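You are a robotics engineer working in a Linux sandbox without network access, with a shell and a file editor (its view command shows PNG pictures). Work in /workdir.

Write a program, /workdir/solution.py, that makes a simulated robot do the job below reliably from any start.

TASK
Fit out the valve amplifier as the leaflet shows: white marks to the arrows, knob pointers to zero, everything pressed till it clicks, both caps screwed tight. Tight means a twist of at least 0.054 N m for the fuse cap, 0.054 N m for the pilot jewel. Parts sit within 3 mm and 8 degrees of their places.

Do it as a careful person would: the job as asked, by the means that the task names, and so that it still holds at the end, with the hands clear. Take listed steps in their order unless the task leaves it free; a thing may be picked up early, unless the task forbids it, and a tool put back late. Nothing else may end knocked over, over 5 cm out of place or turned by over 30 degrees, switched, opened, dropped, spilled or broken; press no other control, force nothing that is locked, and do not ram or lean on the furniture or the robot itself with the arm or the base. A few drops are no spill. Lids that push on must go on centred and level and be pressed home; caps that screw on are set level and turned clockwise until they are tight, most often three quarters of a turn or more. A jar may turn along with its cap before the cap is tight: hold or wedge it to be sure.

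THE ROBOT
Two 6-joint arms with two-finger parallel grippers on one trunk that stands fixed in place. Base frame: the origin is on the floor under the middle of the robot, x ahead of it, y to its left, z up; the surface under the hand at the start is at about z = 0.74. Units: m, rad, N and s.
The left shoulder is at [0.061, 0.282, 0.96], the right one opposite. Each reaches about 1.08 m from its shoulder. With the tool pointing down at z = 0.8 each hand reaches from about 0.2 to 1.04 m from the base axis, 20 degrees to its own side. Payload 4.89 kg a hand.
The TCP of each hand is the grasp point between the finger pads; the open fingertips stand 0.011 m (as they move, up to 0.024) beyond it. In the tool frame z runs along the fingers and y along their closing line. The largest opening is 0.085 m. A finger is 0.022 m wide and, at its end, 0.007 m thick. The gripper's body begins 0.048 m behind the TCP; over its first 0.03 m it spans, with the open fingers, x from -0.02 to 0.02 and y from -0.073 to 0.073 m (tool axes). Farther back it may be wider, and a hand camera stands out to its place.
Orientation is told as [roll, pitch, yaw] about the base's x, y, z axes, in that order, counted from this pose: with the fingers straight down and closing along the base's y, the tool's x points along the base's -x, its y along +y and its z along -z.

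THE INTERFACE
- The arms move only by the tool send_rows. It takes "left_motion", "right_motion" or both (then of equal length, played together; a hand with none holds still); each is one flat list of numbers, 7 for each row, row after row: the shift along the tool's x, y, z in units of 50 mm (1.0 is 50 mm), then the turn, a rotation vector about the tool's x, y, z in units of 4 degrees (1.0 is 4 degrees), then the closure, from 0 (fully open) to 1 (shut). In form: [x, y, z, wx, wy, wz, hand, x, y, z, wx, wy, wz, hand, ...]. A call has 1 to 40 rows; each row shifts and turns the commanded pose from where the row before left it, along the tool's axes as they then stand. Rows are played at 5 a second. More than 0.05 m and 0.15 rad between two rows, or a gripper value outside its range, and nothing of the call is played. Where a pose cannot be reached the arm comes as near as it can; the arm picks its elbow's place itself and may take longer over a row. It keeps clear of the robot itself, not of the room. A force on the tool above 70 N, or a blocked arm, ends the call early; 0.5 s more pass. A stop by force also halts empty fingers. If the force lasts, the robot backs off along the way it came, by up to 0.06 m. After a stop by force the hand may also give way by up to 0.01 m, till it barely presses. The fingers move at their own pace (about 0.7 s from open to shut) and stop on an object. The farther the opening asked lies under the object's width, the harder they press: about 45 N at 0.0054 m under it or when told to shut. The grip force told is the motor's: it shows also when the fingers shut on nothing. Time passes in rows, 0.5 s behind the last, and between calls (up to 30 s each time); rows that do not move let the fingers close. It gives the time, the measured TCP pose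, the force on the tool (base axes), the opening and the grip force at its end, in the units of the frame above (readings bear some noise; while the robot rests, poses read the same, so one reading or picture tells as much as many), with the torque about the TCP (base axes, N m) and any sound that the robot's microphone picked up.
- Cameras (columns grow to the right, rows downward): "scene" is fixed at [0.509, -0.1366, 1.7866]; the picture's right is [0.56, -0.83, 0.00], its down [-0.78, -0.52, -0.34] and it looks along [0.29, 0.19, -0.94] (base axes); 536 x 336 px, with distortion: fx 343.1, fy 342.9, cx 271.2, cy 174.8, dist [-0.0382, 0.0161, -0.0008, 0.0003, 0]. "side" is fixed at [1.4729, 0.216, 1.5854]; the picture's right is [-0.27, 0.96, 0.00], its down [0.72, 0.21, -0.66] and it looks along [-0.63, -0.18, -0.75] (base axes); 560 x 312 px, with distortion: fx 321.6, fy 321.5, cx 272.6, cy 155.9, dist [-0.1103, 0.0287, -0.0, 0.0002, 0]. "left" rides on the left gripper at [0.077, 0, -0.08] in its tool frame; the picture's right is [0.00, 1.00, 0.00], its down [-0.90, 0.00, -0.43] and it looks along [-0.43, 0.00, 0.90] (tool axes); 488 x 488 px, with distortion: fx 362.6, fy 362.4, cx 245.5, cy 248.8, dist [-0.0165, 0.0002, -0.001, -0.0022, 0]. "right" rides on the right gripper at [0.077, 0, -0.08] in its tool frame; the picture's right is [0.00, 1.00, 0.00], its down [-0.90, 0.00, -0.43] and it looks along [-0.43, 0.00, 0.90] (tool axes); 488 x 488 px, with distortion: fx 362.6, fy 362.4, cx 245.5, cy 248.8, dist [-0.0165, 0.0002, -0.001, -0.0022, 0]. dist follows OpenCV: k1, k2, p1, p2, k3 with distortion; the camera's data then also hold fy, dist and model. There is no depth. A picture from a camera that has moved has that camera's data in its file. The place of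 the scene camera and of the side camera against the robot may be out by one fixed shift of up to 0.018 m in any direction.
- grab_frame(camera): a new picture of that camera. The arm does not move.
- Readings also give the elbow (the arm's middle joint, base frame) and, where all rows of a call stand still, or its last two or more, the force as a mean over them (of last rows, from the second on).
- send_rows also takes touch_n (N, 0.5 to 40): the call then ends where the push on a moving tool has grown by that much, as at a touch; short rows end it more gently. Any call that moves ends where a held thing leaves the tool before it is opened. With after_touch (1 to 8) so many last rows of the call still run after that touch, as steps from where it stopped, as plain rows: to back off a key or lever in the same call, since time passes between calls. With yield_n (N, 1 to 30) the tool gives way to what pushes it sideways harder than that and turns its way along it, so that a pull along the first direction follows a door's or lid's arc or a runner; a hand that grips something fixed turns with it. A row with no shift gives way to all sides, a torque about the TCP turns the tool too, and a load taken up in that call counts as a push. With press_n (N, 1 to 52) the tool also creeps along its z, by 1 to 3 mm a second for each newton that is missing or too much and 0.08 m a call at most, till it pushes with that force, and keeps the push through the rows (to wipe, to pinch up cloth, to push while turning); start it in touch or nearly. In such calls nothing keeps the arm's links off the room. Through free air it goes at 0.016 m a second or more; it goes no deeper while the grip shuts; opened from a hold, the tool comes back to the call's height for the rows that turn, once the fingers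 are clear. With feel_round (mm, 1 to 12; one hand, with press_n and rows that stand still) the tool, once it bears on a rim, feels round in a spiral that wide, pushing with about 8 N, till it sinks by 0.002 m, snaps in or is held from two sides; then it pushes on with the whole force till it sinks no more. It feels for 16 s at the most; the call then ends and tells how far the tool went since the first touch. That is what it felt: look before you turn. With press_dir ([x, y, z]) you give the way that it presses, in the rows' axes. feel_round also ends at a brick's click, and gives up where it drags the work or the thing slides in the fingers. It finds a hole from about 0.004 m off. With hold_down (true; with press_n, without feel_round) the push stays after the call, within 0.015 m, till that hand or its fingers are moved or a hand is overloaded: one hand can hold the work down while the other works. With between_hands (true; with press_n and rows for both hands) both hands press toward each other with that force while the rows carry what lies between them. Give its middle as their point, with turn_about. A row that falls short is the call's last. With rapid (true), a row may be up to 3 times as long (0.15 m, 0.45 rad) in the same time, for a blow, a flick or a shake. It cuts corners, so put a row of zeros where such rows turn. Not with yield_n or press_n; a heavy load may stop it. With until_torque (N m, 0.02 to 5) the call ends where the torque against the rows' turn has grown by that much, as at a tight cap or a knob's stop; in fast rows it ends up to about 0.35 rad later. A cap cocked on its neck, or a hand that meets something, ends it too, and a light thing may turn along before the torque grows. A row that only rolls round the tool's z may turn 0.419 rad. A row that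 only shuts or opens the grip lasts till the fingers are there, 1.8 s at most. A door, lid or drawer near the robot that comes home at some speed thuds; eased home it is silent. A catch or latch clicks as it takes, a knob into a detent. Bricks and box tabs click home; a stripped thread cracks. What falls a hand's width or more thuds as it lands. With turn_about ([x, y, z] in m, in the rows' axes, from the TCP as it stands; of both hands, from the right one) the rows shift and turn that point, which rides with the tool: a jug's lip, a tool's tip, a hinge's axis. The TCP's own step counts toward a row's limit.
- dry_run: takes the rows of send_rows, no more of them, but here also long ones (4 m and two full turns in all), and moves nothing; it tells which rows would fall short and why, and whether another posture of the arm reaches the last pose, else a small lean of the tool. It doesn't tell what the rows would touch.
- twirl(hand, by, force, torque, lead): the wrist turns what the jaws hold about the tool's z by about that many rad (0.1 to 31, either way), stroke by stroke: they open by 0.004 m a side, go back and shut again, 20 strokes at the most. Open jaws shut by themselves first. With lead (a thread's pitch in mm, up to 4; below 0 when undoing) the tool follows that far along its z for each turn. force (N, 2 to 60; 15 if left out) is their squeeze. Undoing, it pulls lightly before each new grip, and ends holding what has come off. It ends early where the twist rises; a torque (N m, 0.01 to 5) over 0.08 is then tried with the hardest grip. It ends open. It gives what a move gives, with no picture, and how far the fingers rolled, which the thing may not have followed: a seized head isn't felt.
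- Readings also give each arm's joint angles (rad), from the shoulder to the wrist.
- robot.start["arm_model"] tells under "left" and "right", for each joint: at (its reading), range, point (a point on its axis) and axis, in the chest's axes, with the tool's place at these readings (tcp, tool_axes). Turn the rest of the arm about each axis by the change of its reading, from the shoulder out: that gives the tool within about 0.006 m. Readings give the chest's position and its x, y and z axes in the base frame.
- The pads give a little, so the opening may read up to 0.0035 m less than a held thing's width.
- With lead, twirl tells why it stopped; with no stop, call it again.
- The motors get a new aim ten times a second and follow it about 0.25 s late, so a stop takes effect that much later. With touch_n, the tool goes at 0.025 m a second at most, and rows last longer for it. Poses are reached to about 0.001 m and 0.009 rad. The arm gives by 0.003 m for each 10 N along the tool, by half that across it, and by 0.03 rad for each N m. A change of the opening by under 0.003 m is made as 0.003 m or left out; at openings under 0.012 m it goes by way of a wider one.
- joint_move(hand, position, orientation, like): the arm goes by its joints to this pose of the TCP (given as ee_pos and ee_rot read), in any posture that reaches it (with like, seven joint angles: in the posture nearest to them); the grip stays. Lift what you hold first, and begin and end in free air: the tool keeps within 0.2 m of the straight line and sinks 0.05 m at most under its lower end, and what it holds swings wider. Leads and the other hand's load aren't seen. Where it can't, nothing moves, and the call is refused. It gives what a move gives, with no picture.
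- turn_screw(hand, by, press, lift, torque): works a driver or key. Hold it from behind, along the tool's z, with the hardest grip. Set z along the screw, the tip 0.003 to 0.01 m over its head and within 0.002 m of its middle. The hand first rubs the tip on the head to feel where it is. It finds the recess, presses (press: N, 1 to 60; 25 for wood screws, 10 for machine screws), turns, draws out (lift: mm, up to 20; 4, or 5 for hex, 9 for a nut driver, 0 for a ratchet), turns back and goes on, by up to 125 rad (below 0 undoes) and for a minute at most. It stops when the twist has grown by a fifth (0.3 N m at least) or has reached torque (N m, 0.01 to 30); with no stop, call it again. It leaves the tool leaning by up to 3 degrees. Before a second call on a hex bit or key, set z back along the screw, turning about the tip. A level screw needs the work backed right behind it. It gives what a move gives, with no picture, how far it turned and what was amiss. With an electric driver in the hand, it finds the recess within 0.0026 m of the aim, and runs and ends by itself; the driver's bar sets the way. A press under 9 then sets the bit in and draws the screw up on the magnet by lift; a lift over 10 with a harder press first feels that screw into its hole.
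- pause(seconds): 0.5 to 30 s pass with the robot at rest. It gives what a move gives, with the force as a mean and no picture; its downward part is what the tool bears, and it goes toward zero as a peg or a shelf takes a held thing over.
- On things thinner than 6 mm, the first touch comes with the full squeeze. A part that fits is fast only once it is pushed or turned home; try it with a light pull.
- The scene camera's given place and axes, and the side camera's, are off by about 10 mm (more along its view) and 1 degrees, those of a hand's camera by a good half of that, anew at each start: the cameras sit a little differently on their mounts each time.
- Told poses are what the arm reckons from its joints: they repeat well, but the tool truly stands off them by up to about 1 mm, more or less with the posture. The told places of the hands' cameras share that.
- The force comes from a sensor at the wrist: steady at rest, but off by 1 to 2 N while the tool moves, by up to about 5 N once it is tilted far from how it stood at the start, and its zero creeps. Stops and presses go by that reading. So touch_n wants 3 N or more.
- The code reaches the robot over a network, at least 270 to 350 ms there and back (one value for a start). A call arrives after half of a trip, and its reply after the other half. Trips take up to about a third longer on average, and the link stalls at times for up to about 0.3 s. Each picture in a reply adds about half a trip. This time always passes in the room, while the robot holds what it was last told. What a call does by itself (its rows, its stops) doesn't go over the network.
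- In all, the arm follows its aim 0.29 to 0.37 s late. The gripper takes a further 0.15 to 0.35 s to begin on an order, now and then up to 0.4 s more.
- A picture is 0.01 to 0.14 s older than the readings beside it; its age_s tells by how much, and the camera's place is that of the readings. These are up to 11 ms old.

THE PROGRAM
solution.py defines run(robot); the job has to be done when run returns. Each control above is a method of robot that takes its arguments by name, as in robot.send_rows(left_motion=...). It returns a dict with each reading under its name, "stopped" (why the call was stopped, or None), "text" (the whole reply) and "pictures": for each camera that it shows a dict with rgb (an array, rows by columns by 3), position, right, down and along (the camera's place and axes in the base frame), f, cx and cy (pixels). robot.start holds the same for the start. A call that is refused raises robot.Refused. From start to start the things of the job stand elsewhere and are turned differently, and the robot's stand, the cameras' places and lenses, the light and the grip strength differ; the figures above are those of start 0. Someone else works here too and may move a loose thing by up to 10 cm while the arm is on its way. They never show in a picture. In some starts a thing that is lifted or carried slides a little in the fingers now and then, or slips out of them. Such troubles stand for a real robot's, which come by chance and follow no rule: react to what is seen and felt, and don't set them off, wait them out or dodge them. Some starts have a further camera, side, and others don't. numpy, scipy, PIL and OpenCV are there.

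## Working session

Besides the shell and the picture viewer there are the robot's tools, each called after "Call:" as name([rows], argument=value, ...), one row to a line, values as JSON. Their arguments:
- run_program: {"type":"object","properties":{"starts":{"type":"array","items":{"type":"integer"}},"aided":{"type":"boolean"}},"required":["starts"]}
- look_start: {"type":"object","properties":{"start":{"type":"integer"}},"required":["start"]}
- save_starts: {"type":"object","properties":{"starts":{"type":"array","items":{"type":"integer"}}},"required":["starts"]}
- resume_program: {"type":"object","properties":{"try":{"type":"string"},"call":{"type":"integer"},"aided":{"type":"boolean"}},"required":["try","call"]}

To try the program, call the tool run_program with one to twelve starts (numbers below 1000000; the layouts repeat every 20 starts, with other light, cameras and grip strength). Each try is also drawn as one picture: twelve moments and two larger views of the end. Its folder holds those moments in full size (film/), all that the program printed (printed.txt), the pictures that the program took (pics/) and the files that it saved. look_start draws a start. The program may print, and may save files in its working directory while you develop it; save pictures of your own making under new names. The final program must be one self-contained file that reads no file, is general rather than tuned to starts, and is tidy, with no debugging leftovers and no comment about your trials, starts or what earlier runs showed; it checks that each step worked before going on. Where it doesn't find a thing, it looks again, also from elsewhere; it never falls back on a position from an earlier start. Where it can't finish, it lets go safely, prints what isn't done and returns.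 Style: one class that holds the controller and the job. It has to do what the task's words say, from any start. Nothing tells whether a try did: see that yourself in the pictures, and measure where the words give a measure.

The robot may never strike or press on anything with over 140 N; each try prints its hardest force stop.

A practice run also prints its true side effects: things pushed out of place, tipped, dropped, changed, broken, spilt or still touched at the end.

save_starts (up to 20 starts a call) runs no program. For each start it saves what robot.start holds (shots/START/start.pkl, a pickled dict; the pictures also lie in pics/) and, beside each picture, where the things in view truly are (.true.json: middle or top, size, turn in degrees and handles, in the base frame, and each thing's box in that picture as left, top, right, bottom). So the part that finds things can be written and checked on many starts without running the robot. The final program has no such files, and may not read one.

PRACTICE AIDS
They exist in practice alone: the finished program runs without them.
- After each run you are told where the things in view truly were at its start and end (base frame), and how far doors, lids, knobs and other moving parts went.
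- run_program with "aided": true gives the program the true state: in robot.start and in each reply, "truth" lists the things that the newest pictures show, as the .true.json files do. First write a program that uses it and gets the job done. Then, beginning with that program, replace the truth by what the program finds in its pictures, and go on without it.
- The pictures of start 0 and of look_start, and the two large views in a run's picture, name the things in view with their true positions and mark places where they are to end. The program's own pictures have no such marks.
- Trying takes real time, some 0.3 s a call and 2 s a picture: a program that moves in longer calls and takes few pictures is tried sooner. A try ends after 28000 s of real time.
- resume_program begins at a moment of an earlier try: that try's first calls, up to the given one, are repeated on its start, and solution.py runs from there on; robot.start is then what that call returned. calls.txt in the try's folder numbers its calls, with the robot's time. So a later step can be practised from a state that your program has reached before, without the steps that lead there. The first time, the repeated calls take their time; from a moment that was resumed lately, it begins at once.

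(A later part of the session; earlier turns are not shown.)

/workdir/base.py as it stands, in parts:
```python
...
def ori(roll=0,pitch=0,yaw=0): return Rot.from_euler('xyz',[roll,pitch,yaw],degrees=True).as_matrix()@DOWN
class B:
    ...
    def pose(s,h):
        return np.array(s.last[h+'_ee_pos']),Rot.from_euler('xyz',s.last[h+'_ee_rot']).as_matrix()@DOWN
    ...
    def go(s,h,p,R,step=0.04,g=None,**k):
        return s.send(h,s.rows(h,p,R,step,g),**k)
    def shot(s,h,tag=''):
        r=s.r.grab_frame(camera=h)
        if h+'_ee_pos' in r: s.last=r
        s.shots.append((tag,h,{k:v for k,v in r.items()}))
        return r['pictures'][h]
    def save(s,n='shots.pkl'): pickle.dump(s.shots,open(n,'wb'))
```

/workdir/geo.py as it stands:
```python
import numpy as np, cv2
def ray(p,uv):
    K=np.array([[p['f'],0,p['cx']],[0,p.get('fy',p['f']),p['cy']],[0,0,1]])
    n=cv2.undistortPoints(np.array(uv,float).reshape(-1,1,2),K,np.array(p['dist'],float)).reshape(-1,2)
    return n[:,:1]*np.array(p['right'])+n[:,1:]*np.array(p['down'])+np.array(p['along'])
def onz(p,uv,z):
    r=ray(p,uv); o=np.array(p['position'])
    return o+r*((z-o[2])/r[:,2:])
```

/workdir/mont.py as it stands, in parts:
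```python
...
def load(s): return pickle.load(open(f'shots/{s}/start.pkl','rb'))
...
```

View /workdir/v/leaf.png

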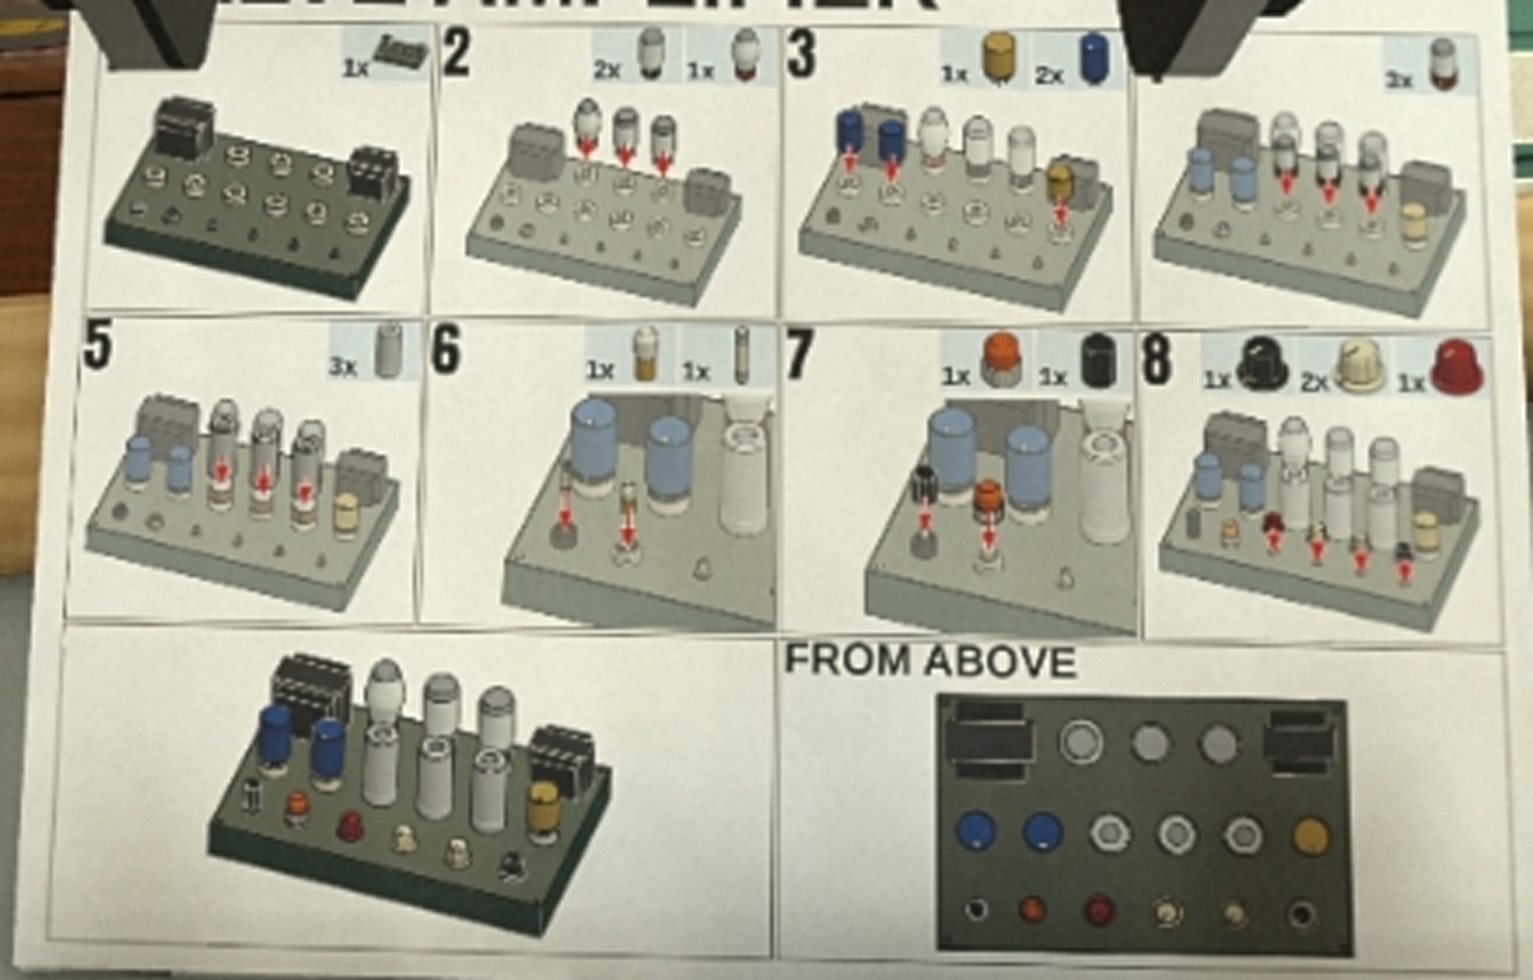

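View /workdir/v/a.png

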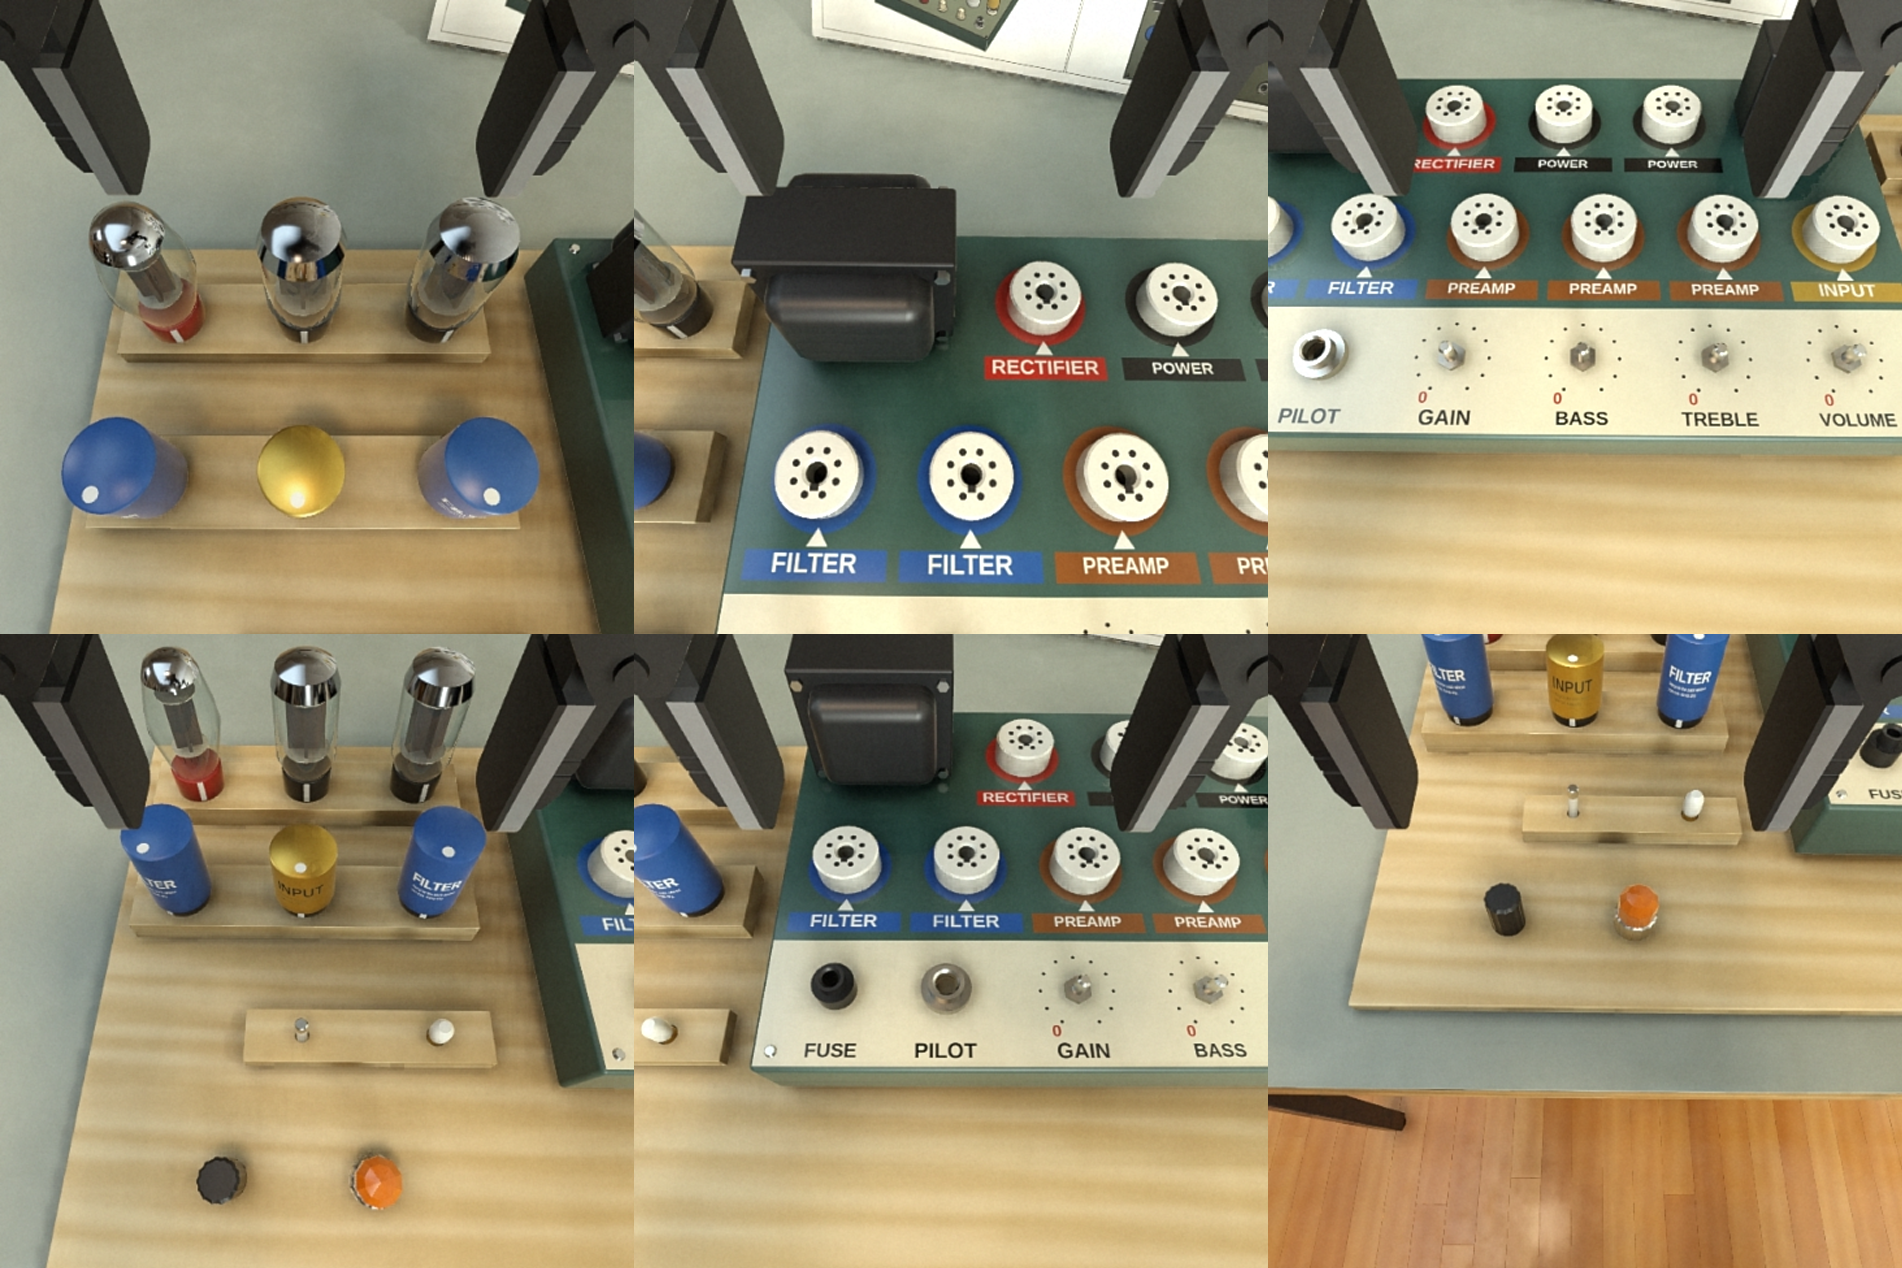

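View /workdir/v/b.png

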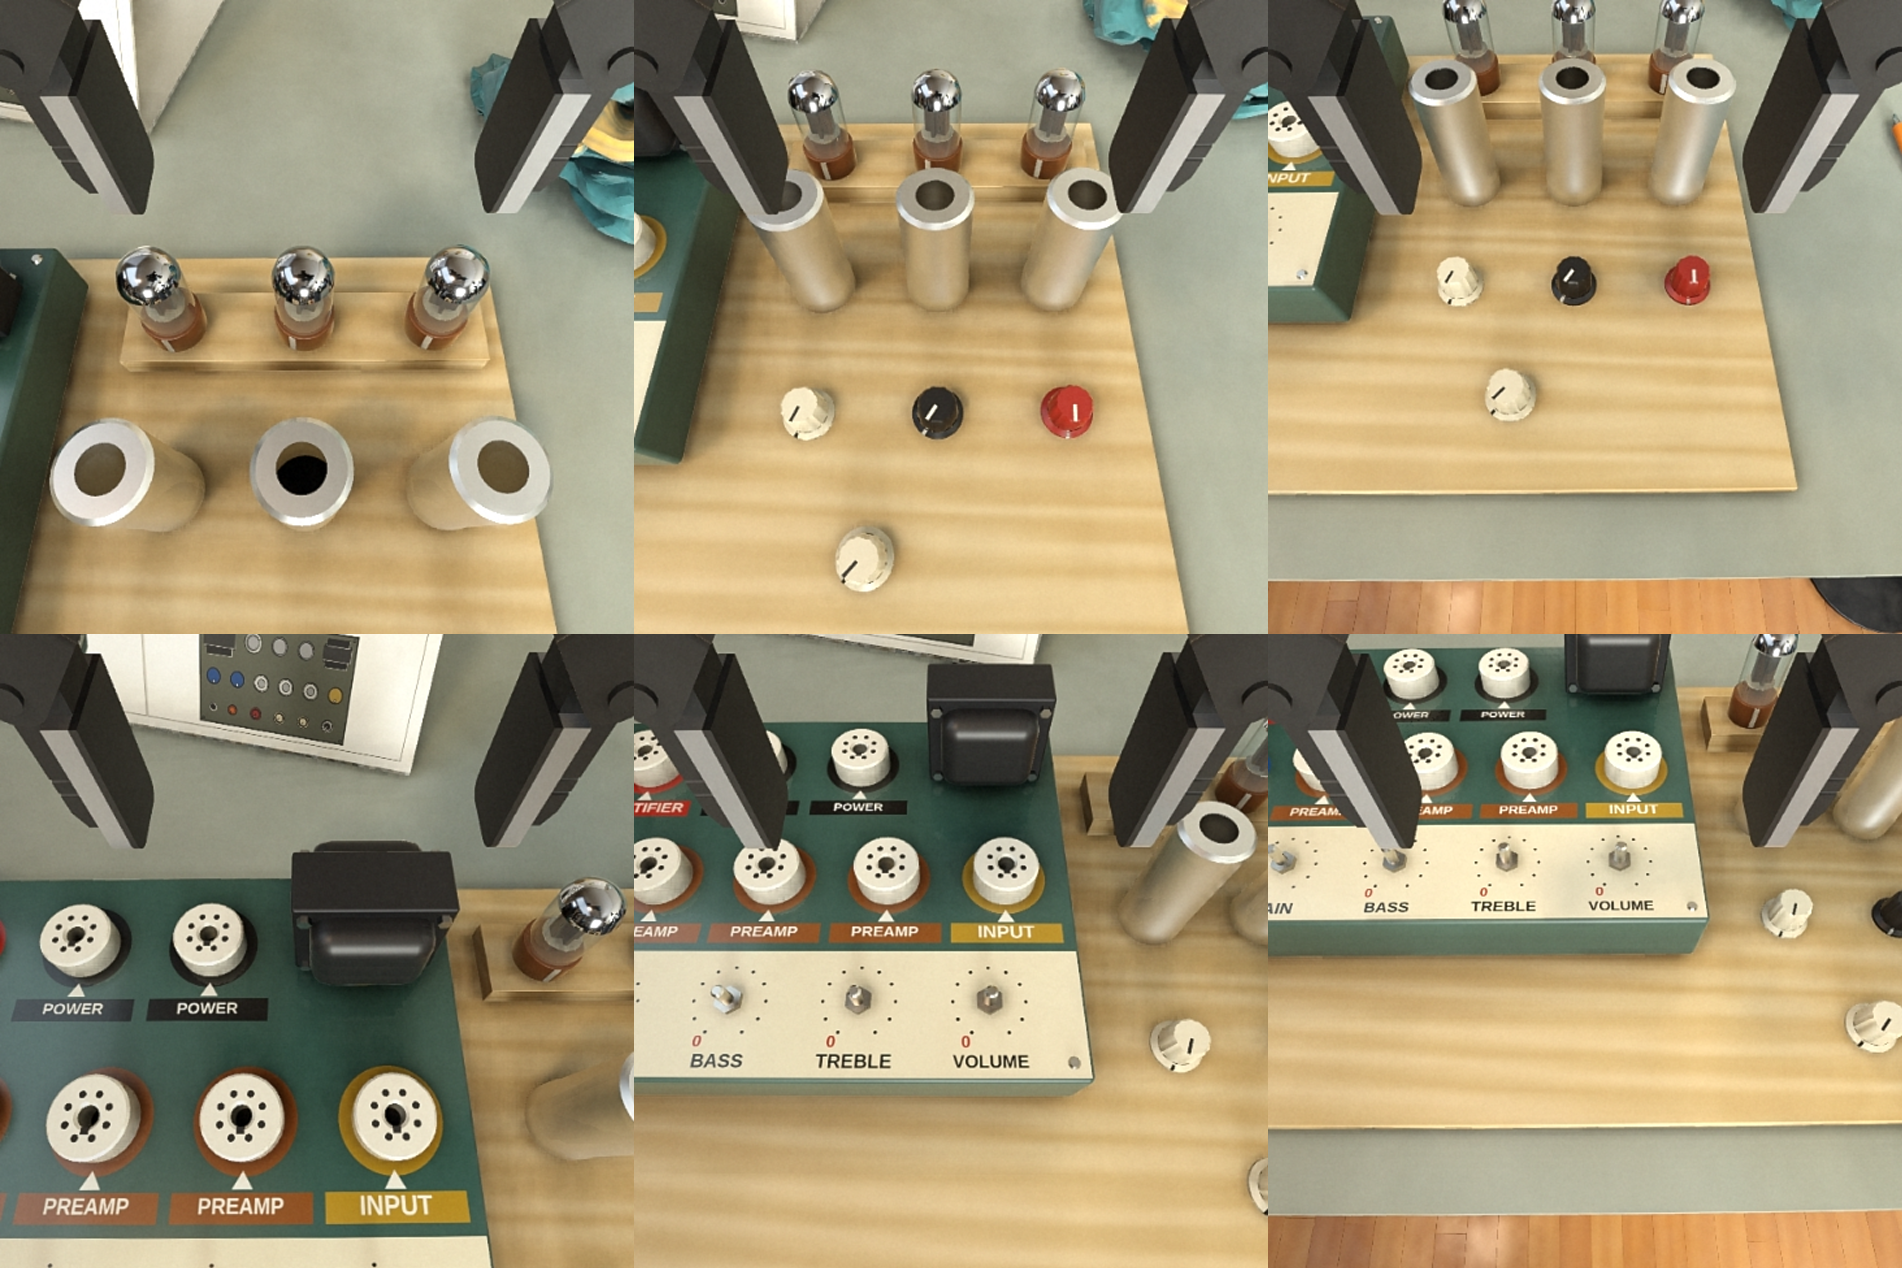

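```bash
cd /workdir; cat > x2.py <<'E'
def run(robot):
    b=B(robot)
    def view(h,tag,target,dist,roll,pitch,yaw):
        R=ori(roll,pitch,yaw)
        al=R@np.array([-0.431,0,0.902]); cam=np.array(target)-al*dist
        p=cam-R@np.array([0.077,0,-0.08])
        b.go(h,p,R); b.go(h,p,R)
        b.last=robot.pause(seconds=0.5)
        pic=b.shot(h,tag); b.shots[-1][2]['state']={k:v for k,v in b.last.items() if k not in('pictures','truth')}
        P,Rm=b.pose(h)
        print(h,tag,p,(P-p)*1000,np.degrees(Rot.from_matrix(R.T@Rm).as_rotvec()),Rm.T@(pic['position']-P),Rm.T@pic['along'],Rm.T@pic['right'])
    for h,sg in (('left',1),('right',-1)):
        b.go(h,[0.8,0.1*sg,1.0],ori())
        for k,(t,d,r,p,y) in enumerate([((0.83,0.03*sg+0.02,0.79),0.25,0,0,0),((0.85,0.05*sg+0.02,0.79),0.2,0,0,0),((0.83,0.02,0.79),0.22,0,0,60),((0.83,0.02,0.79),0.22,0,0,120),((0.83,0.02,0.79),0.22,0,0,-60),((0.83,0.02,0.79),0.22,0,0,-120),
              ((0.83,0.02,0.79),0.22,20,0,0),((0.83,0.02,0.79),0.22,-20,0,0),((0.83,0.02,0.79),0.22,0,25,0),((0.83,0.02,0.79),0.24,0,-15,0),((0.83,-0.05*sg+0.02,0.79),0.2,0,0,0)]):
            if y==-60: b.go(h,b.pose(h)[0],ori())
            view(h,f'cal{k}',t,d,r,p,y)
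        b.go(h,[0.7,0.33*sg,1.0],ori())
    b.save()
E
cat base.py x2.py > solution.py
```

```text
(no output)
```

Call:
run_program(starts=[0])

```text
start 0: the program ran to its end; ended at 141 s after 94 calls; force stops 0; side effects: none; picture: runs/004_start0/film.png
truly, at the start (base frame, m): mains fuse middle [0.758, 0.335, 0.765], turned -90.0 degrees; rectifier valve middle [0.925, 0.405, 0.802], turned -75.0 degrees; power valve middle [0.925, 0.265, 0.802], turned -75.0 degrees; power valve middle [0.925, 0.335, 0.802], turned -89.0 degrees; can capacitor middle [0.84, 0.265, 0.787], turned -101.0 degrees; can capacitor middle [0.84, 0.405, 0.787], turned -112.0 degrees; input transformer middle [0.84, 0.335, 0.78], turned -96.0 degrees; preamp valve middle [0.925, -0.225, 0.791], turned -95.0 degrees; preamp valve middle [0.925, -0.295, 0.791], turned -113.0 degrees; preamp valve middle [0.925, -0.365, 0.791], turned -113.0 degrees; valve shield middle [0.84, -0.225, 0.791], turned -90.0 degrees; valve shield middle [0.84, -0.295, 0.791], turned -90.0 degrees; valve shield middle [0.84, -0.365, 0.791], turned -90.0 degrees; pilot bulb middle [0.758, 0.265, 0.763], turned -90.0 degrees; fuse cap middle [0.69, 0.37, 0.762], turned -90.0 degrees; pilot jewel middle [0.69, 0.3, 0.764], turned -90.0 degrees
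truly, at the end (base frame, m): rectifier valve middle [0.925, 0.405, 0.802], turned -75.0 degrees; power valve middle [0.925, 0.265, 0.802], turned -75.0 degrees; power valve middle [0.925, 0.335, 0.802], turned -89.0 degrees; can capacitor middle [0.84, 0.265, 0.787], turned -101.0 degrees; can capacitor middle [0.84, 0.405, 0.787], turned -112.0 degrees; input transformer middle [0.84, 0.335, 0.78], turned -96.0 degrees; preamp valve middle [0.925, -0.225, 0.791], turned -95.0 degrees; preamp valve middle [0.925, -0.295, 0.791], turned -113.0 degrees; preamp valve middle [0.925, -0.365, 0.791], turned -113.0 degrees; valve shield middle [0.84, -0.225, 0.791], turned -90.0 degrees; valve shield middle [0.84, -0.295, 0.791], turned -90.0 degrees; valve shield middle [0.84, -0.365, 0.791], turned -90.0 degrees; fuse cap middle [0.69, 0.37, 0.762], turned -90.0 degrees; pilot jewel middle [0.69, 0.3, 0.764], turned -90.0 degrees; red pointer knob middle [0.76, -0.365, 0.759], turned -65.0 degrees; cream pointer knob middle [0.76, -0.225, 0.759], turned -82.0 degrees
2] [ 0.0762  0.0001 -0.0797] [-0.4309  0.0007  0.9024] [ 0.0012  1.     -0.0002]
left cal7 [0.8122 0.0605 0.9013] [-0.38    0.2911 -0.5972] [-0.1184 -0.1077  0.0391] [ 0.0763  0.0001 -0.0799] [-0.4302 -0.0003  0.9028] [0.0018 1.     0.0012]
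left cal8 [0.8639 0.02   0.9049] [-25.6045  19.3     -2.2742] [  9.2339 -11.4776   2.001 ] [ 0.0764  0.0002 -0.08  ] [-0.431   0.0014  0.9023] [ 0.0007  1.     -0.0012]
left cal9 [0.7691 0.02   0.915 ] [0.3627 0.     0.8136] [ 0.0851  0.2176 -0.111 ] [ 0.0762  0.     -0.0797] [-0.4306  0.0009  0.9025] [ 0.0003  1.     -0.0008]
left cal10 [ 0.8208 -0.03    0.8904] [ 0.6 -0.4  0.5] [-0.0004  0.1146  0.4011] [ 0.0763  0.0006 -0.0796] [-0.4301 -0.0002  0.9027] [-0.      1.      0.0002]
right cal0 [ 0.7992 -0.01    0.9355] [ 0.15 -0.5   0.3 ] [0.     0.     0.1146] [ 0.077  -0.0006 -0.0805] [-0.4307  0.0013  0.9024] [ 0.0018  1.     -0.0006]
right cal1 [ 0.8408 -0.03    0.8904] [ 0.1 -0.1 -0.1] [0.1145 0.1147 0.1145] [ 0.0774 -0.0004 -0.0805] [-0.4308  0.0017  0.9023] [ 0.0017  1.     -0.0011]
right cal2 [0.8211 0.0046 0.9084] [ 0.01    0.2326 -0.24  ] [-0.2291 -0.1148  0.1257] [ 0.0774  0.0001 -0.0805] [-0.4307  0.0002  0.9025] [0.0009 1.     0.0003]
right cal3 [0.8389 0.0046 0.9084] [-0.31    0.0326 -0.24  ] [ 0.1719  0.1145 -0.0348] [ 0.0772  0.0003 -0.0805] [-0.4303 -0.0003  0.9026] [-0.0004  1.      0.0001]
right cal4 [0.8211 0.0354 0.9084] [ 0.21    0.2674 -0.24  ] [-0.0003  0.2865  0.1033] [ 0.077  -0.0002 -0.0807] [-0.4305 -0.0002  0.9026] [0.0007 1.     0.0006]
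right cal5 [0.8389 0.0354 0.9084] [-0.21   -0.0326 -0.14  ] [-0.2858 -0.4016  0.2055] [ 0.0764  0.0001 -0.0808] [-0.4293 -0.0001  0.9031] [0.0007 1.     0.0005]
right cal6 [ 0.8122 -0.0205  0.9013] [ 0.52   -0.1911 -0.1972] [0.2328 0.1227 0.1662] [ 0.0771  0.0001 -0.0808] [-0.4301 -0.0003  0.9027] [0.0002 1.     0.0004]
right cal7 [0.8122 0.0605 0.9013] [ -2.58   -18.6089  -0.6972] [-8.484  -0.5279  0.0298] [ 0.0772 -0.0006 -0.0807] [-0.4303  0.0009  0.9027] [ 0.0003  1.     -0.0008]
right cal8 [0.8639 0.02   0.9049] [-54.7045  20.4     -4.0742] [ 10.9034 -25.1614   2.3221] [ 0.077  -0.0003 -0.0806] [-0.4301  0.0001  0.9028] [0.0006 1.     0.0001]
right cal9 [0.7691 0.02   0.915 ] [ 0.1627  0.5    -0.5864] [0.0294 0.275  0.1108] [ 0.0765 -0.0004 -0.0808] [-0.4297  0.0007  0.903 ] [ 0.001   1.     -0.0003]
right cal10 [0.8208 0.07   0.8904] [ 0.6 -0.1  0.5] [-0.1145 -0.1146  0.0572] [ 0.0771 -0.0001 -0.0806] [-0.4305 -0.0014  0.9026] [-0.0008  1.      0.0012]
```

```bash
cd /workdir; head -8 runs/004_start0/printed.txt; python3 - <<'E'
import pickle,cv2,numpy as np
S=pickle.load(open('runs/004_start0/shots.pkl','rb'))
ims=[r['pictures'][h]['rgb'][::-1,::-1] for t,h,r in S]
ims=ims[:11]+[ims[13]]
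cv2.imwrite('v/a.png',np.vstack([np.hstack(ims[i:i+4]) for i in (0,4,8)])[...,::-1])
print(S[0][2]['state']['text'])
E
```

```text
left cal0 [0.7992 0.05   0.9355] [ 0.35 -0.3   0.3 ] [0.     0.     0.1146] [ 0.0762  0.0004 -0.0799] [-0.4306  0.0003  0.9026] [0.0017 1.     0.0005]
left cal1 [0.8408 0.07   0.8904] [ 0.6  0.6 -0.5] [-0.1143  0.1149 -0.2864] [ 0.0764  0.0002 -0.0798] [-0.4307 -0.0003  0.9025] [0.001  1.     0.0008]
left cal2 [0.8211 0.0046 0.9084] [-0.09   -0.0674  0.16  ] [0.2865 0.2292 0.0107] [ 0.0767 -0.0007 -0.0797] [-0.4314 -0.0008  0.9021] [0.0012 1.     0.0015]
left cal3 [0.8389 0.0046 0.9084] [ 0.09    0.3326 -0.04  ] [ 0.2292 -0.0002 -0.092 ] [ 0.0772 -0.0009 -0.0799] [-0.4303  0.0012  0.9027] [ 0.0014  1.     -0.0006]
left cal4 [0.8211 0.0354 0.9084] [-0.49    0.1674 -0.34  ] [-0.2871  0.1709  0.3902] [ 0.0765  0.0006 -0.08  ] [-0.4294  0.0006  0.9031] [0.0013 1.     0.    ]
left cal5 [0.8389 0.0354 0.9084] [ 0.09    0.5674 -0.14  ] [-0.1149 -0.1143 -0.3092] [ 0.0775  0.0007 -0.0797] [-0.4296  0.0005  0.903 ] [ 0.0005  1.     -0.0002]
left cal6 [ 0.8122 -0.0205  0.9013] [-3.08    4.8089 -0.8972] [ 0.7973 -1.1678  3.9632] [ 0.0762  0.0001 -0.0797] [-0.4309  0.0007  0.9024] [ 0.0012  1.     -0.0002]
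left cal7 [0.8122 0.0605 0.9013] [-0.38    0.2911 -0.5972] [-0.1184 -0.1077  0.0391] [ 0.0763  0.0001 -0.0799] [-0.4302 -0.0003  0.9028] [0.0018 1.     0.0012]
clock: 6.3
left_ee_pos: [0.7996, 0.0497, 0.9358]
left_ee_rot: [0.0, 0.0, -0.002]
left_wrist_force: [0.2, 0.3, -0.7]
left_mean force: [0.03, 0.29, -0.75]
left_torque: [-0.04, 0.03, 0.0]
left_width: 0.0853
left_finger_force: 0.1
left_joint angles: [0.302, 0.88, 0.0, 0.826, 1.707, 1.571, 0.3]
left_elbow: [0.371, 0.316, 1.2312]
right_ee_pos: [0.6057, -0.3112, 1.0592]
right_ee_rot: [0.0, 0.0, -0.002]
right_wrist_force: [0.0, 0.3, 0.3]
right_mean force: [-0.01, 0.13, 0.23]
right_torque: [-0.02, -0.01, -0.01]
right_width: 0.0853
right_finger_force: 0.0
right_joint angles: [-0.047, 0.133, 0.0, 1.644, 1.777, 1.571, -0.045]
right_elbow: [0.117, -0.4159, 1.3811]
chest position: [0.0001, -0.0, 0.96]
chest axes: [[1.0, 0.0, 0.0], [0.0, 1.0, 0.0], [0.0, 0.0, 1.0]]
```

View /workdir/v/a.png

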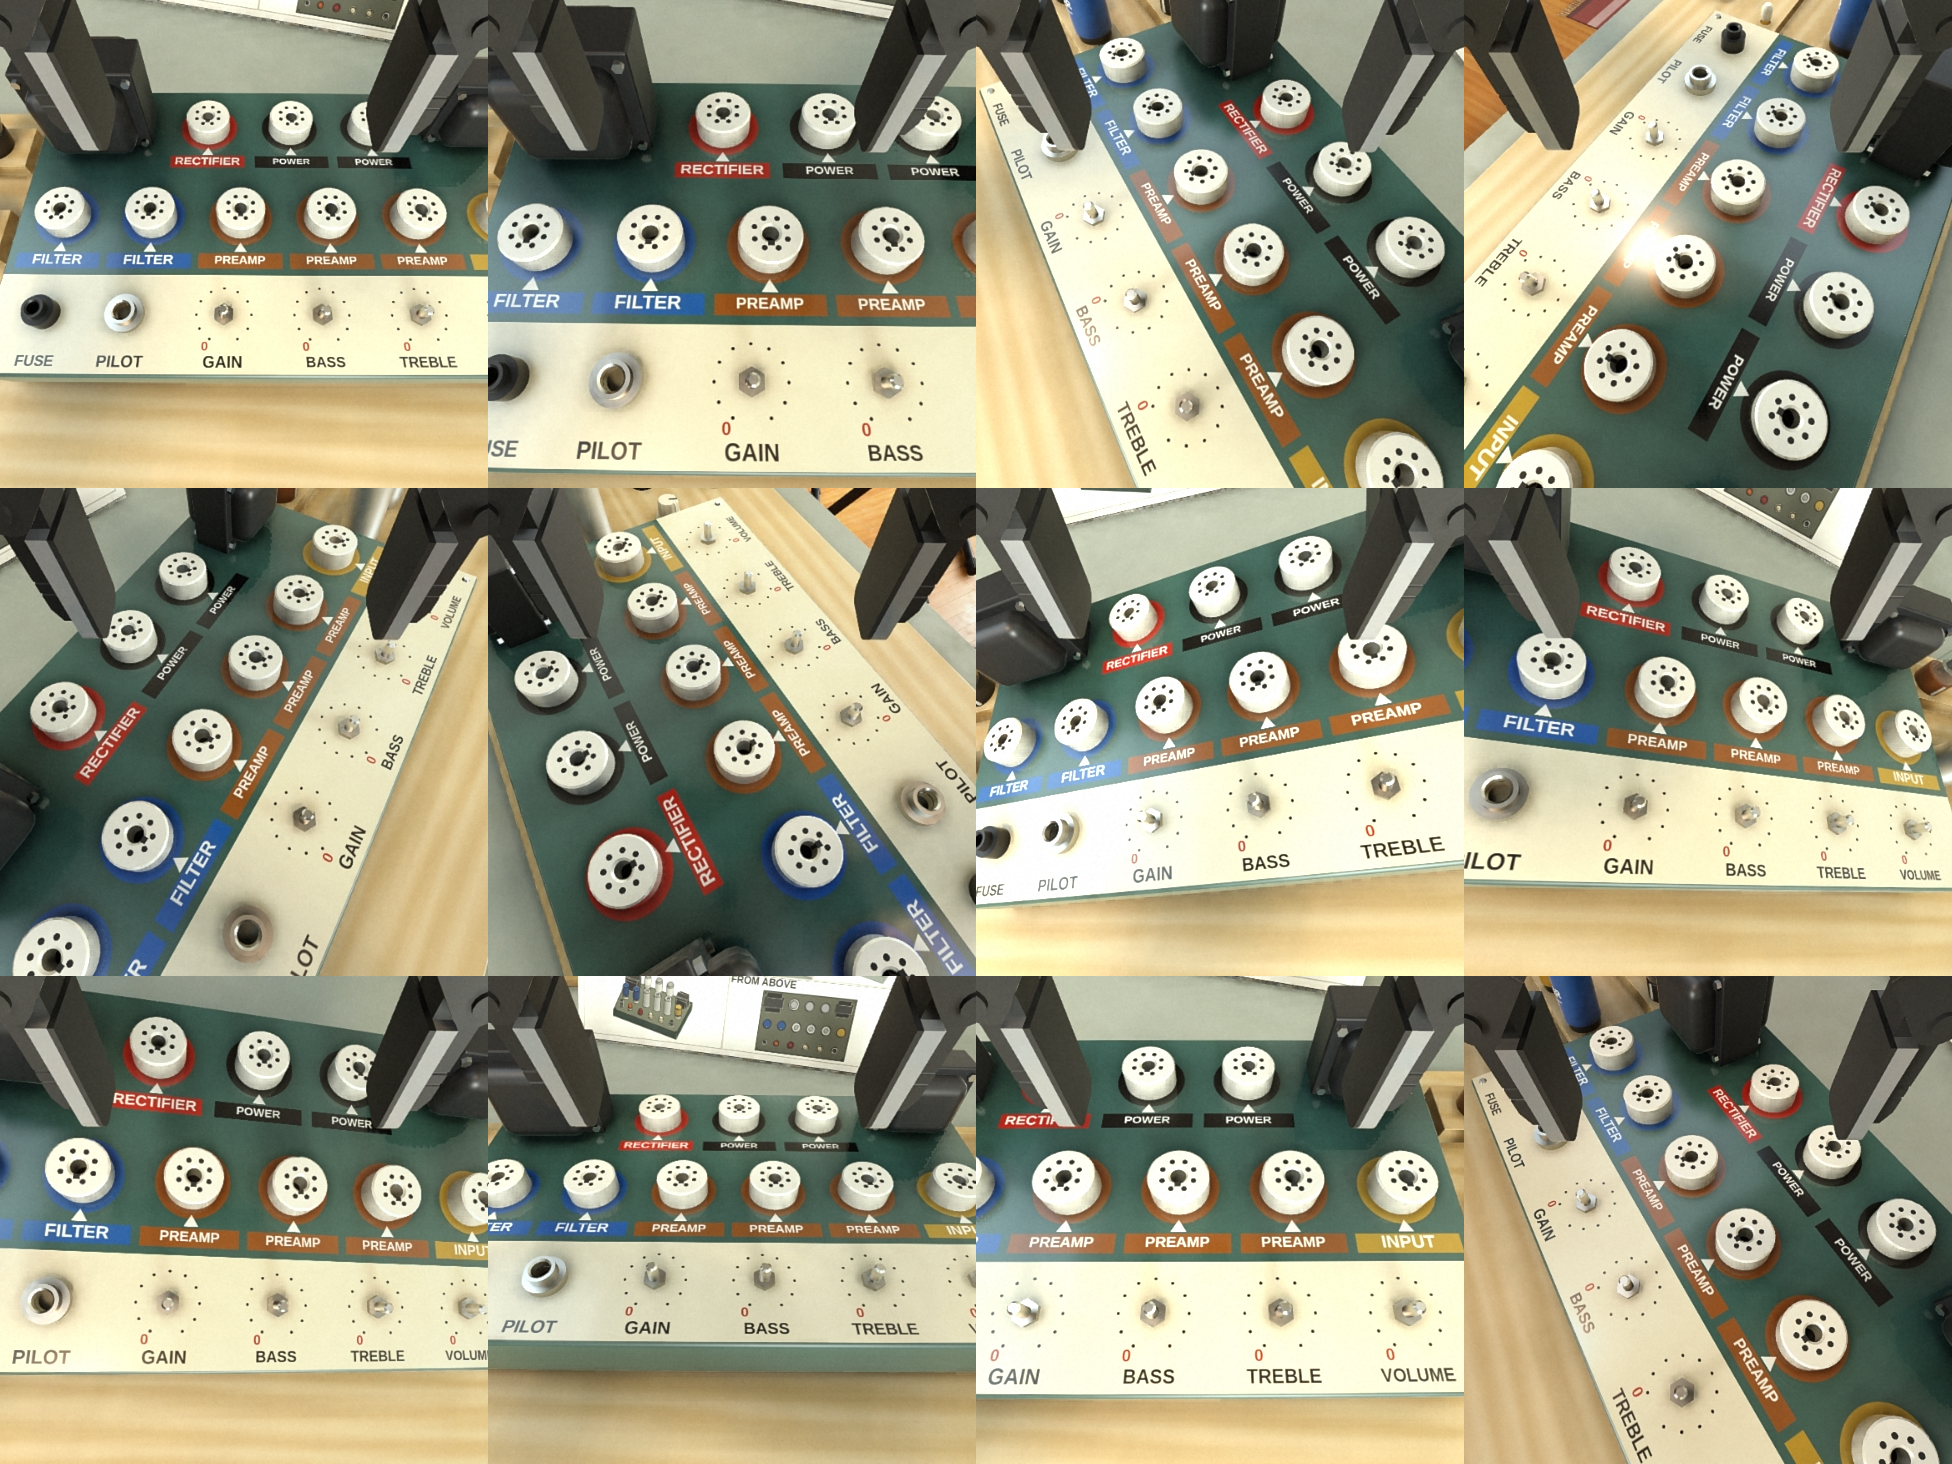

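```bash
cd /workdir; cat > ba0.py <<'E'
import pickle,cv2,numpy as np
from geo import *
from scipy.optimize import least_squares
from scipy.spatial.transform import Rotation as Rot
from scipy.spatial import cKDTree
np.set_printoptions(precision=4,suppress=True,linewidth=200)
S=pickle.load(open('runs/004_start0/shots.pkl','rb'))
P=[r['pictures'][h] for t,h,r in S]
def tri(obs):
    A=np.zeros((3,3));b=np.zeros(3)
    for i,uv in obs:
        r=ray(P[i],[487-uv[0],487-uv[1]])[0]; r/=np.linalg.norm(r); M=np.eye(3)-np.outer(r,r); A+=M;b+=M@P[i]['position']
    return np.linalg.solve(A,b)
print(tri([(0,(240,208)),(1,(770-488,233)),(2,(1200-976,171)),(3,(1738-1464,180)),(4,(202,736-488)),(5,(744-488,747-488))]))
print(tri([(0,(208,118)),(1,(722-488,114)),(2,(1286-976,104)),(3,(1879-1464,210)),(4,(62,707-488)),(5,(624-488,868-488))]))
print(tri([(0,(223,314)),(1,(752-488,381)),(2,(1093-976,214)),(3,(1654-1464,136)),(4,(304,818-488)),(5,(851-488,715-488))]))
print(onz(P[0],487-np.array([[60,208],[150,208],[240,208],[330,208],[421,208],[208,118],[291,118]]),0.803))
print(onz(P[0],487-np.array([[40,314],[123,314],[223,314],[322,314],[421,314]]),0.79))
E
python3 ba0.py
```

```text
[0.8374 0.0493 0.8204]
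[0.912  0.0718 0.8181]
[0.7741 0.0586 0.8108]
[[ 0.8478  0.174   0.803 ]
 [ 0.8476  0.1123  0.803 ]
 [ 0.8475  0.0512  0.803 ]
 [ 0.8476 -0.0097  0.803 ]
 [ 0.8477 -0.0715  0.803 ]
 [ 0.9282  0.0762  0.803 ]
 [ 0.9281  0.0119  0.803 ]]
[[ 0.7781  0.1776  0.79  ]
 [ 0.7783  0.1248  0.79  ]
 [ 0.7784  0.0618  0.79  ]
 [ 0.7784 -0.0003  0.79  ]
 [ 0.7783 -0.0625  0.79  ]]
```

```bash
cd /workdir; cat > ba1.py <<'E'
import pickle,cv2,numpy as np,sys
from geo import *
from scipy.optimize import least_squares
from scipy.spatial.transform import Rotation as Rot
from scipy.spatial import cKDTree
from scipy import ndimage as ndi
np.set_printoptions(precision=4,suppress=True,linewidth=200)
S=pickle.load(open(sys.argv[1],'rb'))
P=[r['pictures'][h] for t,h,r in S]; H=[0 if h=='left' else 1 for t,h,r in S]
def dots(rgb,s=1.3):
    g=np.log(rgb.astype(float).mean(2)+20)
    g=rgb.astype(float).mean(2)
    L=ndi.gaussian_laplace(g,s)*s*s
    a=ndi.gaussian_filter(g,s,order=(2,0));b=ndi.gaussian_filter(g,s,order=(0,2));c=ndi.gaussian_filter(g,s,order=(1,1))
    e=((a+b)/2-np.sqrt((a-b)**2/4+c*c))*s*s
    m=(L==ndi.maximum_filter(L,3))&(e>2.5)&(e>0.18*L)
    m[:3]=m[-3:]=0;m[:,:3]=m[:,-3:]=0
    v,u=np.nonzero(m)
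    du=(L[v,u-1]-L[v,u+1])/2/(L[v,u-1]+L[v,u+1]-2*L[v,u]);dv=(L[v-1,u]-L[v+1,u])/2/(L[v-1,u]+L[v+1,u]-2*L[v,u])
    return np.c_[u+du,v+dv]
D=[dots(p['rgb']) for p in P]
sock=[(0.8374,0.0493+0.056*k) for k in (2,1,0,-1,-2,-3)]+[(0.912,0.0718-0.0585*k) for k in range(3)]
dial=[(0.7741,0.0586-0.0575*k) for k in range(4)]
def model(g):
    zs,rp,zp,rd=g[:4]; c=g[4:].reshape(-1,2)
    a=np.radians(22.5+45*np.arange(8)); b=np.radians(150-30*np.arange(11))
    return np.array([[x+rp*np.cos(t),y+rp*np.sin(t),zs] for x,y in c[:9] for t in a]+[[x+rd*np.cos(t),y+rd*np.sin(t),zp] for x,y in c[9:] for t in b])
def proj(p,X,m,k=(0,0,0),e=np.zeros(6)):
    R=np.array([p['right'],p['down'],p['along']]).T; U,_,V=np.linalg.svd(R);R=U@V
    o=p['position']+R@(m[:3]+e[:3]); R=R@Rot.from_rotvec(m[3:]+e[3:]).as_matrix()
    K=np.array([[p['f']+k[0],0,p['cx']+k[1]],[0,p['fy']+k[0],p['cy']+k[2]],[0,0,1]])
    return cv2.projectPoints((X-o)@R,np.zeros(3),np.zeros(3),K,np.array(p['dist']))[0][:,0]
g=np.r_[0.82,0.0087,0.805,0.018,np.ravel(sock+dial)]
X=model(g)
# per-view shift search
M=[]
for i,p in enumerate(P):
    uv=proj(p,X,np.zeros(6)); T=cKDTree(D[i]); best=[]
    ok=(uv>5).all(1)&(uv<483).all(1)
    G=np.array([(a,b) for a in range(-30,31) for b in range(-30,31)])
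    d=T.query((uv[ok][None]+G[:,None]).reshape(-1,2))[0].reshape(len(G),-1)
    sc=np.exp(-d*d/8).sum(1); sh=G[sc.argmax()]
    d,j=T.query(uv+sh); k=np.nonzero(d<3.5)[0]; M.append((k,D[i][j[k]]))
x=np.r_[g,np.zeros(12),np.zeros(6)]; n=len(g)
for it in range(6):
    free=it>=5 and len(sys.argv)>2
    def res(x):
        X=model(x[:n]); 
        return np.concatenate([(proj(p,X[k],x[n+6*h:n+6*h+6],x[n+12+3*h:n+15+3*h]*free)-uv).ravel() for p,h,(k,uv) in zip(P,H,M)]+[x[-6:]*0.01])
    r=least_squares(res,x,loss='soft_l1',f_scale=0.4,x_scale='jac');x=r.x
    X=model(x[:n]);M=[]
    for i,(p,h) in enumerate(zip(P,H)):
        d,j=cKDTree(D[i]).query(proj(p,X,x[n+6*h:n+6*h+6],x[n+12+3*h:n+15+3*h]*free));k=np.nonzero(d<(3 if it<3 else 2))[0];M.append((k,D[i][j[k]]))
    print(it,sum(len(k) for k,_ in M),np.sqrt(np.mean(r.fun**2)))
print(x[:4]*1000);print(x[4:n].reshape(-1,2)*1000);print(x[n:n+12].reshape(2,6)*[1000,1000,1000,57.3,57.3,57.3]);print(x[-6:])
for i,(p,h,(k,uv)) in enumerate(zip(P,H,M)):
    f=lambda e:(proj(p,X[k],x[n+6*h:n+6*h+6],x[n+12+3*h:n+15+3*h]*free,e)-uv).ravel()
    r=least_squares(f,np.zeros(6),loss='soft_l1',f_scale=0.3,x_scale=0.001)
    r2=least_squares(lambda t:(proj(p,X[k]+t,x[n+6*h:n+6*h+6],x[n+12+3*h:n+15+3*h]*free)-uv).ravel(),np.zeros(3),loss='soft_l1',f_scale=0.3,x_scale=0.001)
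    print(i,len(k),'%.2f %.2f %.2f'%(np.sqrt(np.mean(f(np.zeros(6))**2)),np.sqrt(np.mean(r2.fun**2)),np.sqrt(np.mean(r.fun**2))),r2.x*1000,r.x*[1000,1000,1000,57.3,57.3,57.3])
pickle.dump((x,n),open('ba.pkl','wb'))
E
python3 ba1.py runs/004_start0/shots.pkl; python3 ba1.py runs/004_start0/shots.pkl free | sed -n 6,24p
```

```text
0 2186 0.6174887841387096
1 2186 0.4849694880529644
2 2186 0.48014424120109817
3 2169 0.4798863213081736
4 2167 0.4556133767747109
5 2167 0.45362559803267494
[811.6379   8.7602 797.7802  16.7716]
[[ 837.5079  169.3044]
 [ 837.4517  109.4304]
 [ 837.3564   49.471 ]
 [ 837.27    -10.4721]
 [ 837.2134  -70.3816]
 [ 837.12   -130.2147]
 [ 917.2882   74.3568]
 [ 917.2003   11.4135]
 [ 917.0948  -50.5161]
 [ 769.4329   59.5447]
 [ 769.3717   -0.3829]
 [ 769.3049  -60.3062]
 [ 769.2301 -120.1568]]
[[ 0.0641 -5.3798 -4.9455  0.0863 -0.3969 -0.1917]
 [ 1.1343 -1.984  -5.6384 -0.3582 -0.3998  0.3574]]
[0. 0. 0. 0. 0. 0.]
0 92 0.11 0.08 0.07 [-0.0549  0.0595  0.1083] [-0.0112  0.0092  0.1243  0.0035 -0.0109 -0.0237]
1 76 0.30 0.20 0.19 [0.0606 0.0978 0.1827] [ 0.0318  0.0618  0.1351  0.0609 -0.0346 -0.0361]
2 102 0.81 0.32 0.32 [ 0.4757 -0.3757 -0.0526] [ 0.3604  0.3684 -0.065   0.067   0.0632 -0.0059]
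3 103 0.80 0.45 0.44 [0.565  0.1333 0.0487] [ 0.5672 -0.0331  0.1595 -0.044  -0.0035 -0.0436]
4 102 0.38 0.36 0.31 [-0.0636  0.1883 -0.0151] [-0.0937  0.7037 -0.0791  0.1323  0.0086 -0.0433]
5 109 0.69 0.34 0.30 [ 0.2598  0.292  -0.3886] [ 0.4489  0.9676 -0.4304  0.1095 -0.1382 -0.0511]
6 95 0.15 0.10 0.09 [ 0.0367 -0.0553  0.0853] [ 0.0419 -0.1515  0.0804 -0.0196 -0.005   0.0104]
7 108 0.18 0.13 0.12 [-0.0206  0.1389  0.0694] [-0.27    0.0639  0.0453  0.0269  0.0422 -0.0219]
8 100 0.43 0.10 0.09 [0.1932 0.1827 0.3929] [-0.2661 -0.0147  0.3113  0.071   0.0406 -0.0174]
9 106 0.26 0.13 0.09 [0.1331 0.1332 0.0814] [-0.1384 -0.135  -0.0261  0.0092  0.0006 -0.0512]
10 92 0.15 0.12 0.10 [-0.0156  0.0615 -0.0203] [-0.1618  0.0258 -0.0137  0.0009  0.0289 -0.0215]
11 108 0.21 0.09 0.08 [ 0.1878 -0.0947 -0.0811] [ 0.228  -0.3522 -0.1319 -0.0509 -0.0301  0.0207]
12 92 0.30 0.21 0.20 [-0.1196  0.0296 -0.1206] [-0.062  -0.0561 -0.0814 -0.0651  0.0043  0.0306]
13 97 0.57 0.27 0.25 [-0.3791  0.1229 -0.2307] [-0.2341 -0.2069 -0.0819 -0.0956 -0.0389  0.0261]
14 97 0.95 0.39 0.37 [-0.7353 -0.1493 -0.0088] [-0.3859 -0.6399 -0.0885 -0.1021 -0.0751  0.0352]
15 99 0.36 0.33 0.28 [-0.1189 -0.1145  0.0236] [ 0.3385 -0.6102  0.1819 -0.1427 -0.042   0.0149]
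16 108 0.62 0.32 0.31 [-0.315  -0.3506  0.0891] [ 0.1858 -0.9155  0.0406 -0.1133 -0.0215  0.0039]
17 97 0.16 0.16 0.13 [-0.037  -0.0051  0.0598] [-0.0154 -0.2364  0.1017 -0.065  -0.0004  0.0295]
18 103 0.26 0.09 0.08 [-0.0824 -0.1817 -0.0861] [ 0.2397 -0.0644 -0.0282 -0.0493 -0.0214 -0.0077]
19 103 0.15 0.10 0.10 [-0.0531 -0.0563 -0.0705] [ 0.1482 -0.0557 -0.0035 -0.0369 -0.028   0.005 ]
20 106 0.18 0.11 0.09 [ 0.0933 -0.0065  0.0874] [ 0.2373 -0.3394  0.0648 -0.052  -0.0543 -0.0059]
21 72 0.25 0.13 0.12 [ 0.0069 -0.0807 -0.282 ] [ 0.1675 -0.0073 -0.2279 -0.0371 -0.0257  0.0162]
5 2169 0.4390859678954766
[811.6155   8.7601 797.7649  16.7691]
[[ 837.5319  169.3282]
 [ 837.4556  109.4384]
 [ 837.3572   49.4752]
 [ 837.2638  -10.4761]
 [ 837.2029  -70.3968]
 [ 837.1006 -130.2592]
 [ 917.2926   74.3683]
 [ 917.2052   11.4164]
 [ 917.0919  -50.5168]
 [ 769.4431   59.5426]
 [ 769.3678   -0.3779]
 [ 769.2995  -60.2929]
 [ 769.2151 -120.1457]]
[[-0.0515 -5.6943 -4.2632  0.2801 -0.4111 -0.178 ]
 [ 1.0991 -1.6045 -6.7195 -0.6795 -0.4386  0.3621]]
[-1.0903 -0.2964 -1.808   1.6991 -0.3262  2.7983]
0 92 0.14 0.09 0.08 [-0.0428  0.0733  0.2031] [-0.0886 -0.1488  0.2147 -0.0208  0.0024 -0.0275]
```

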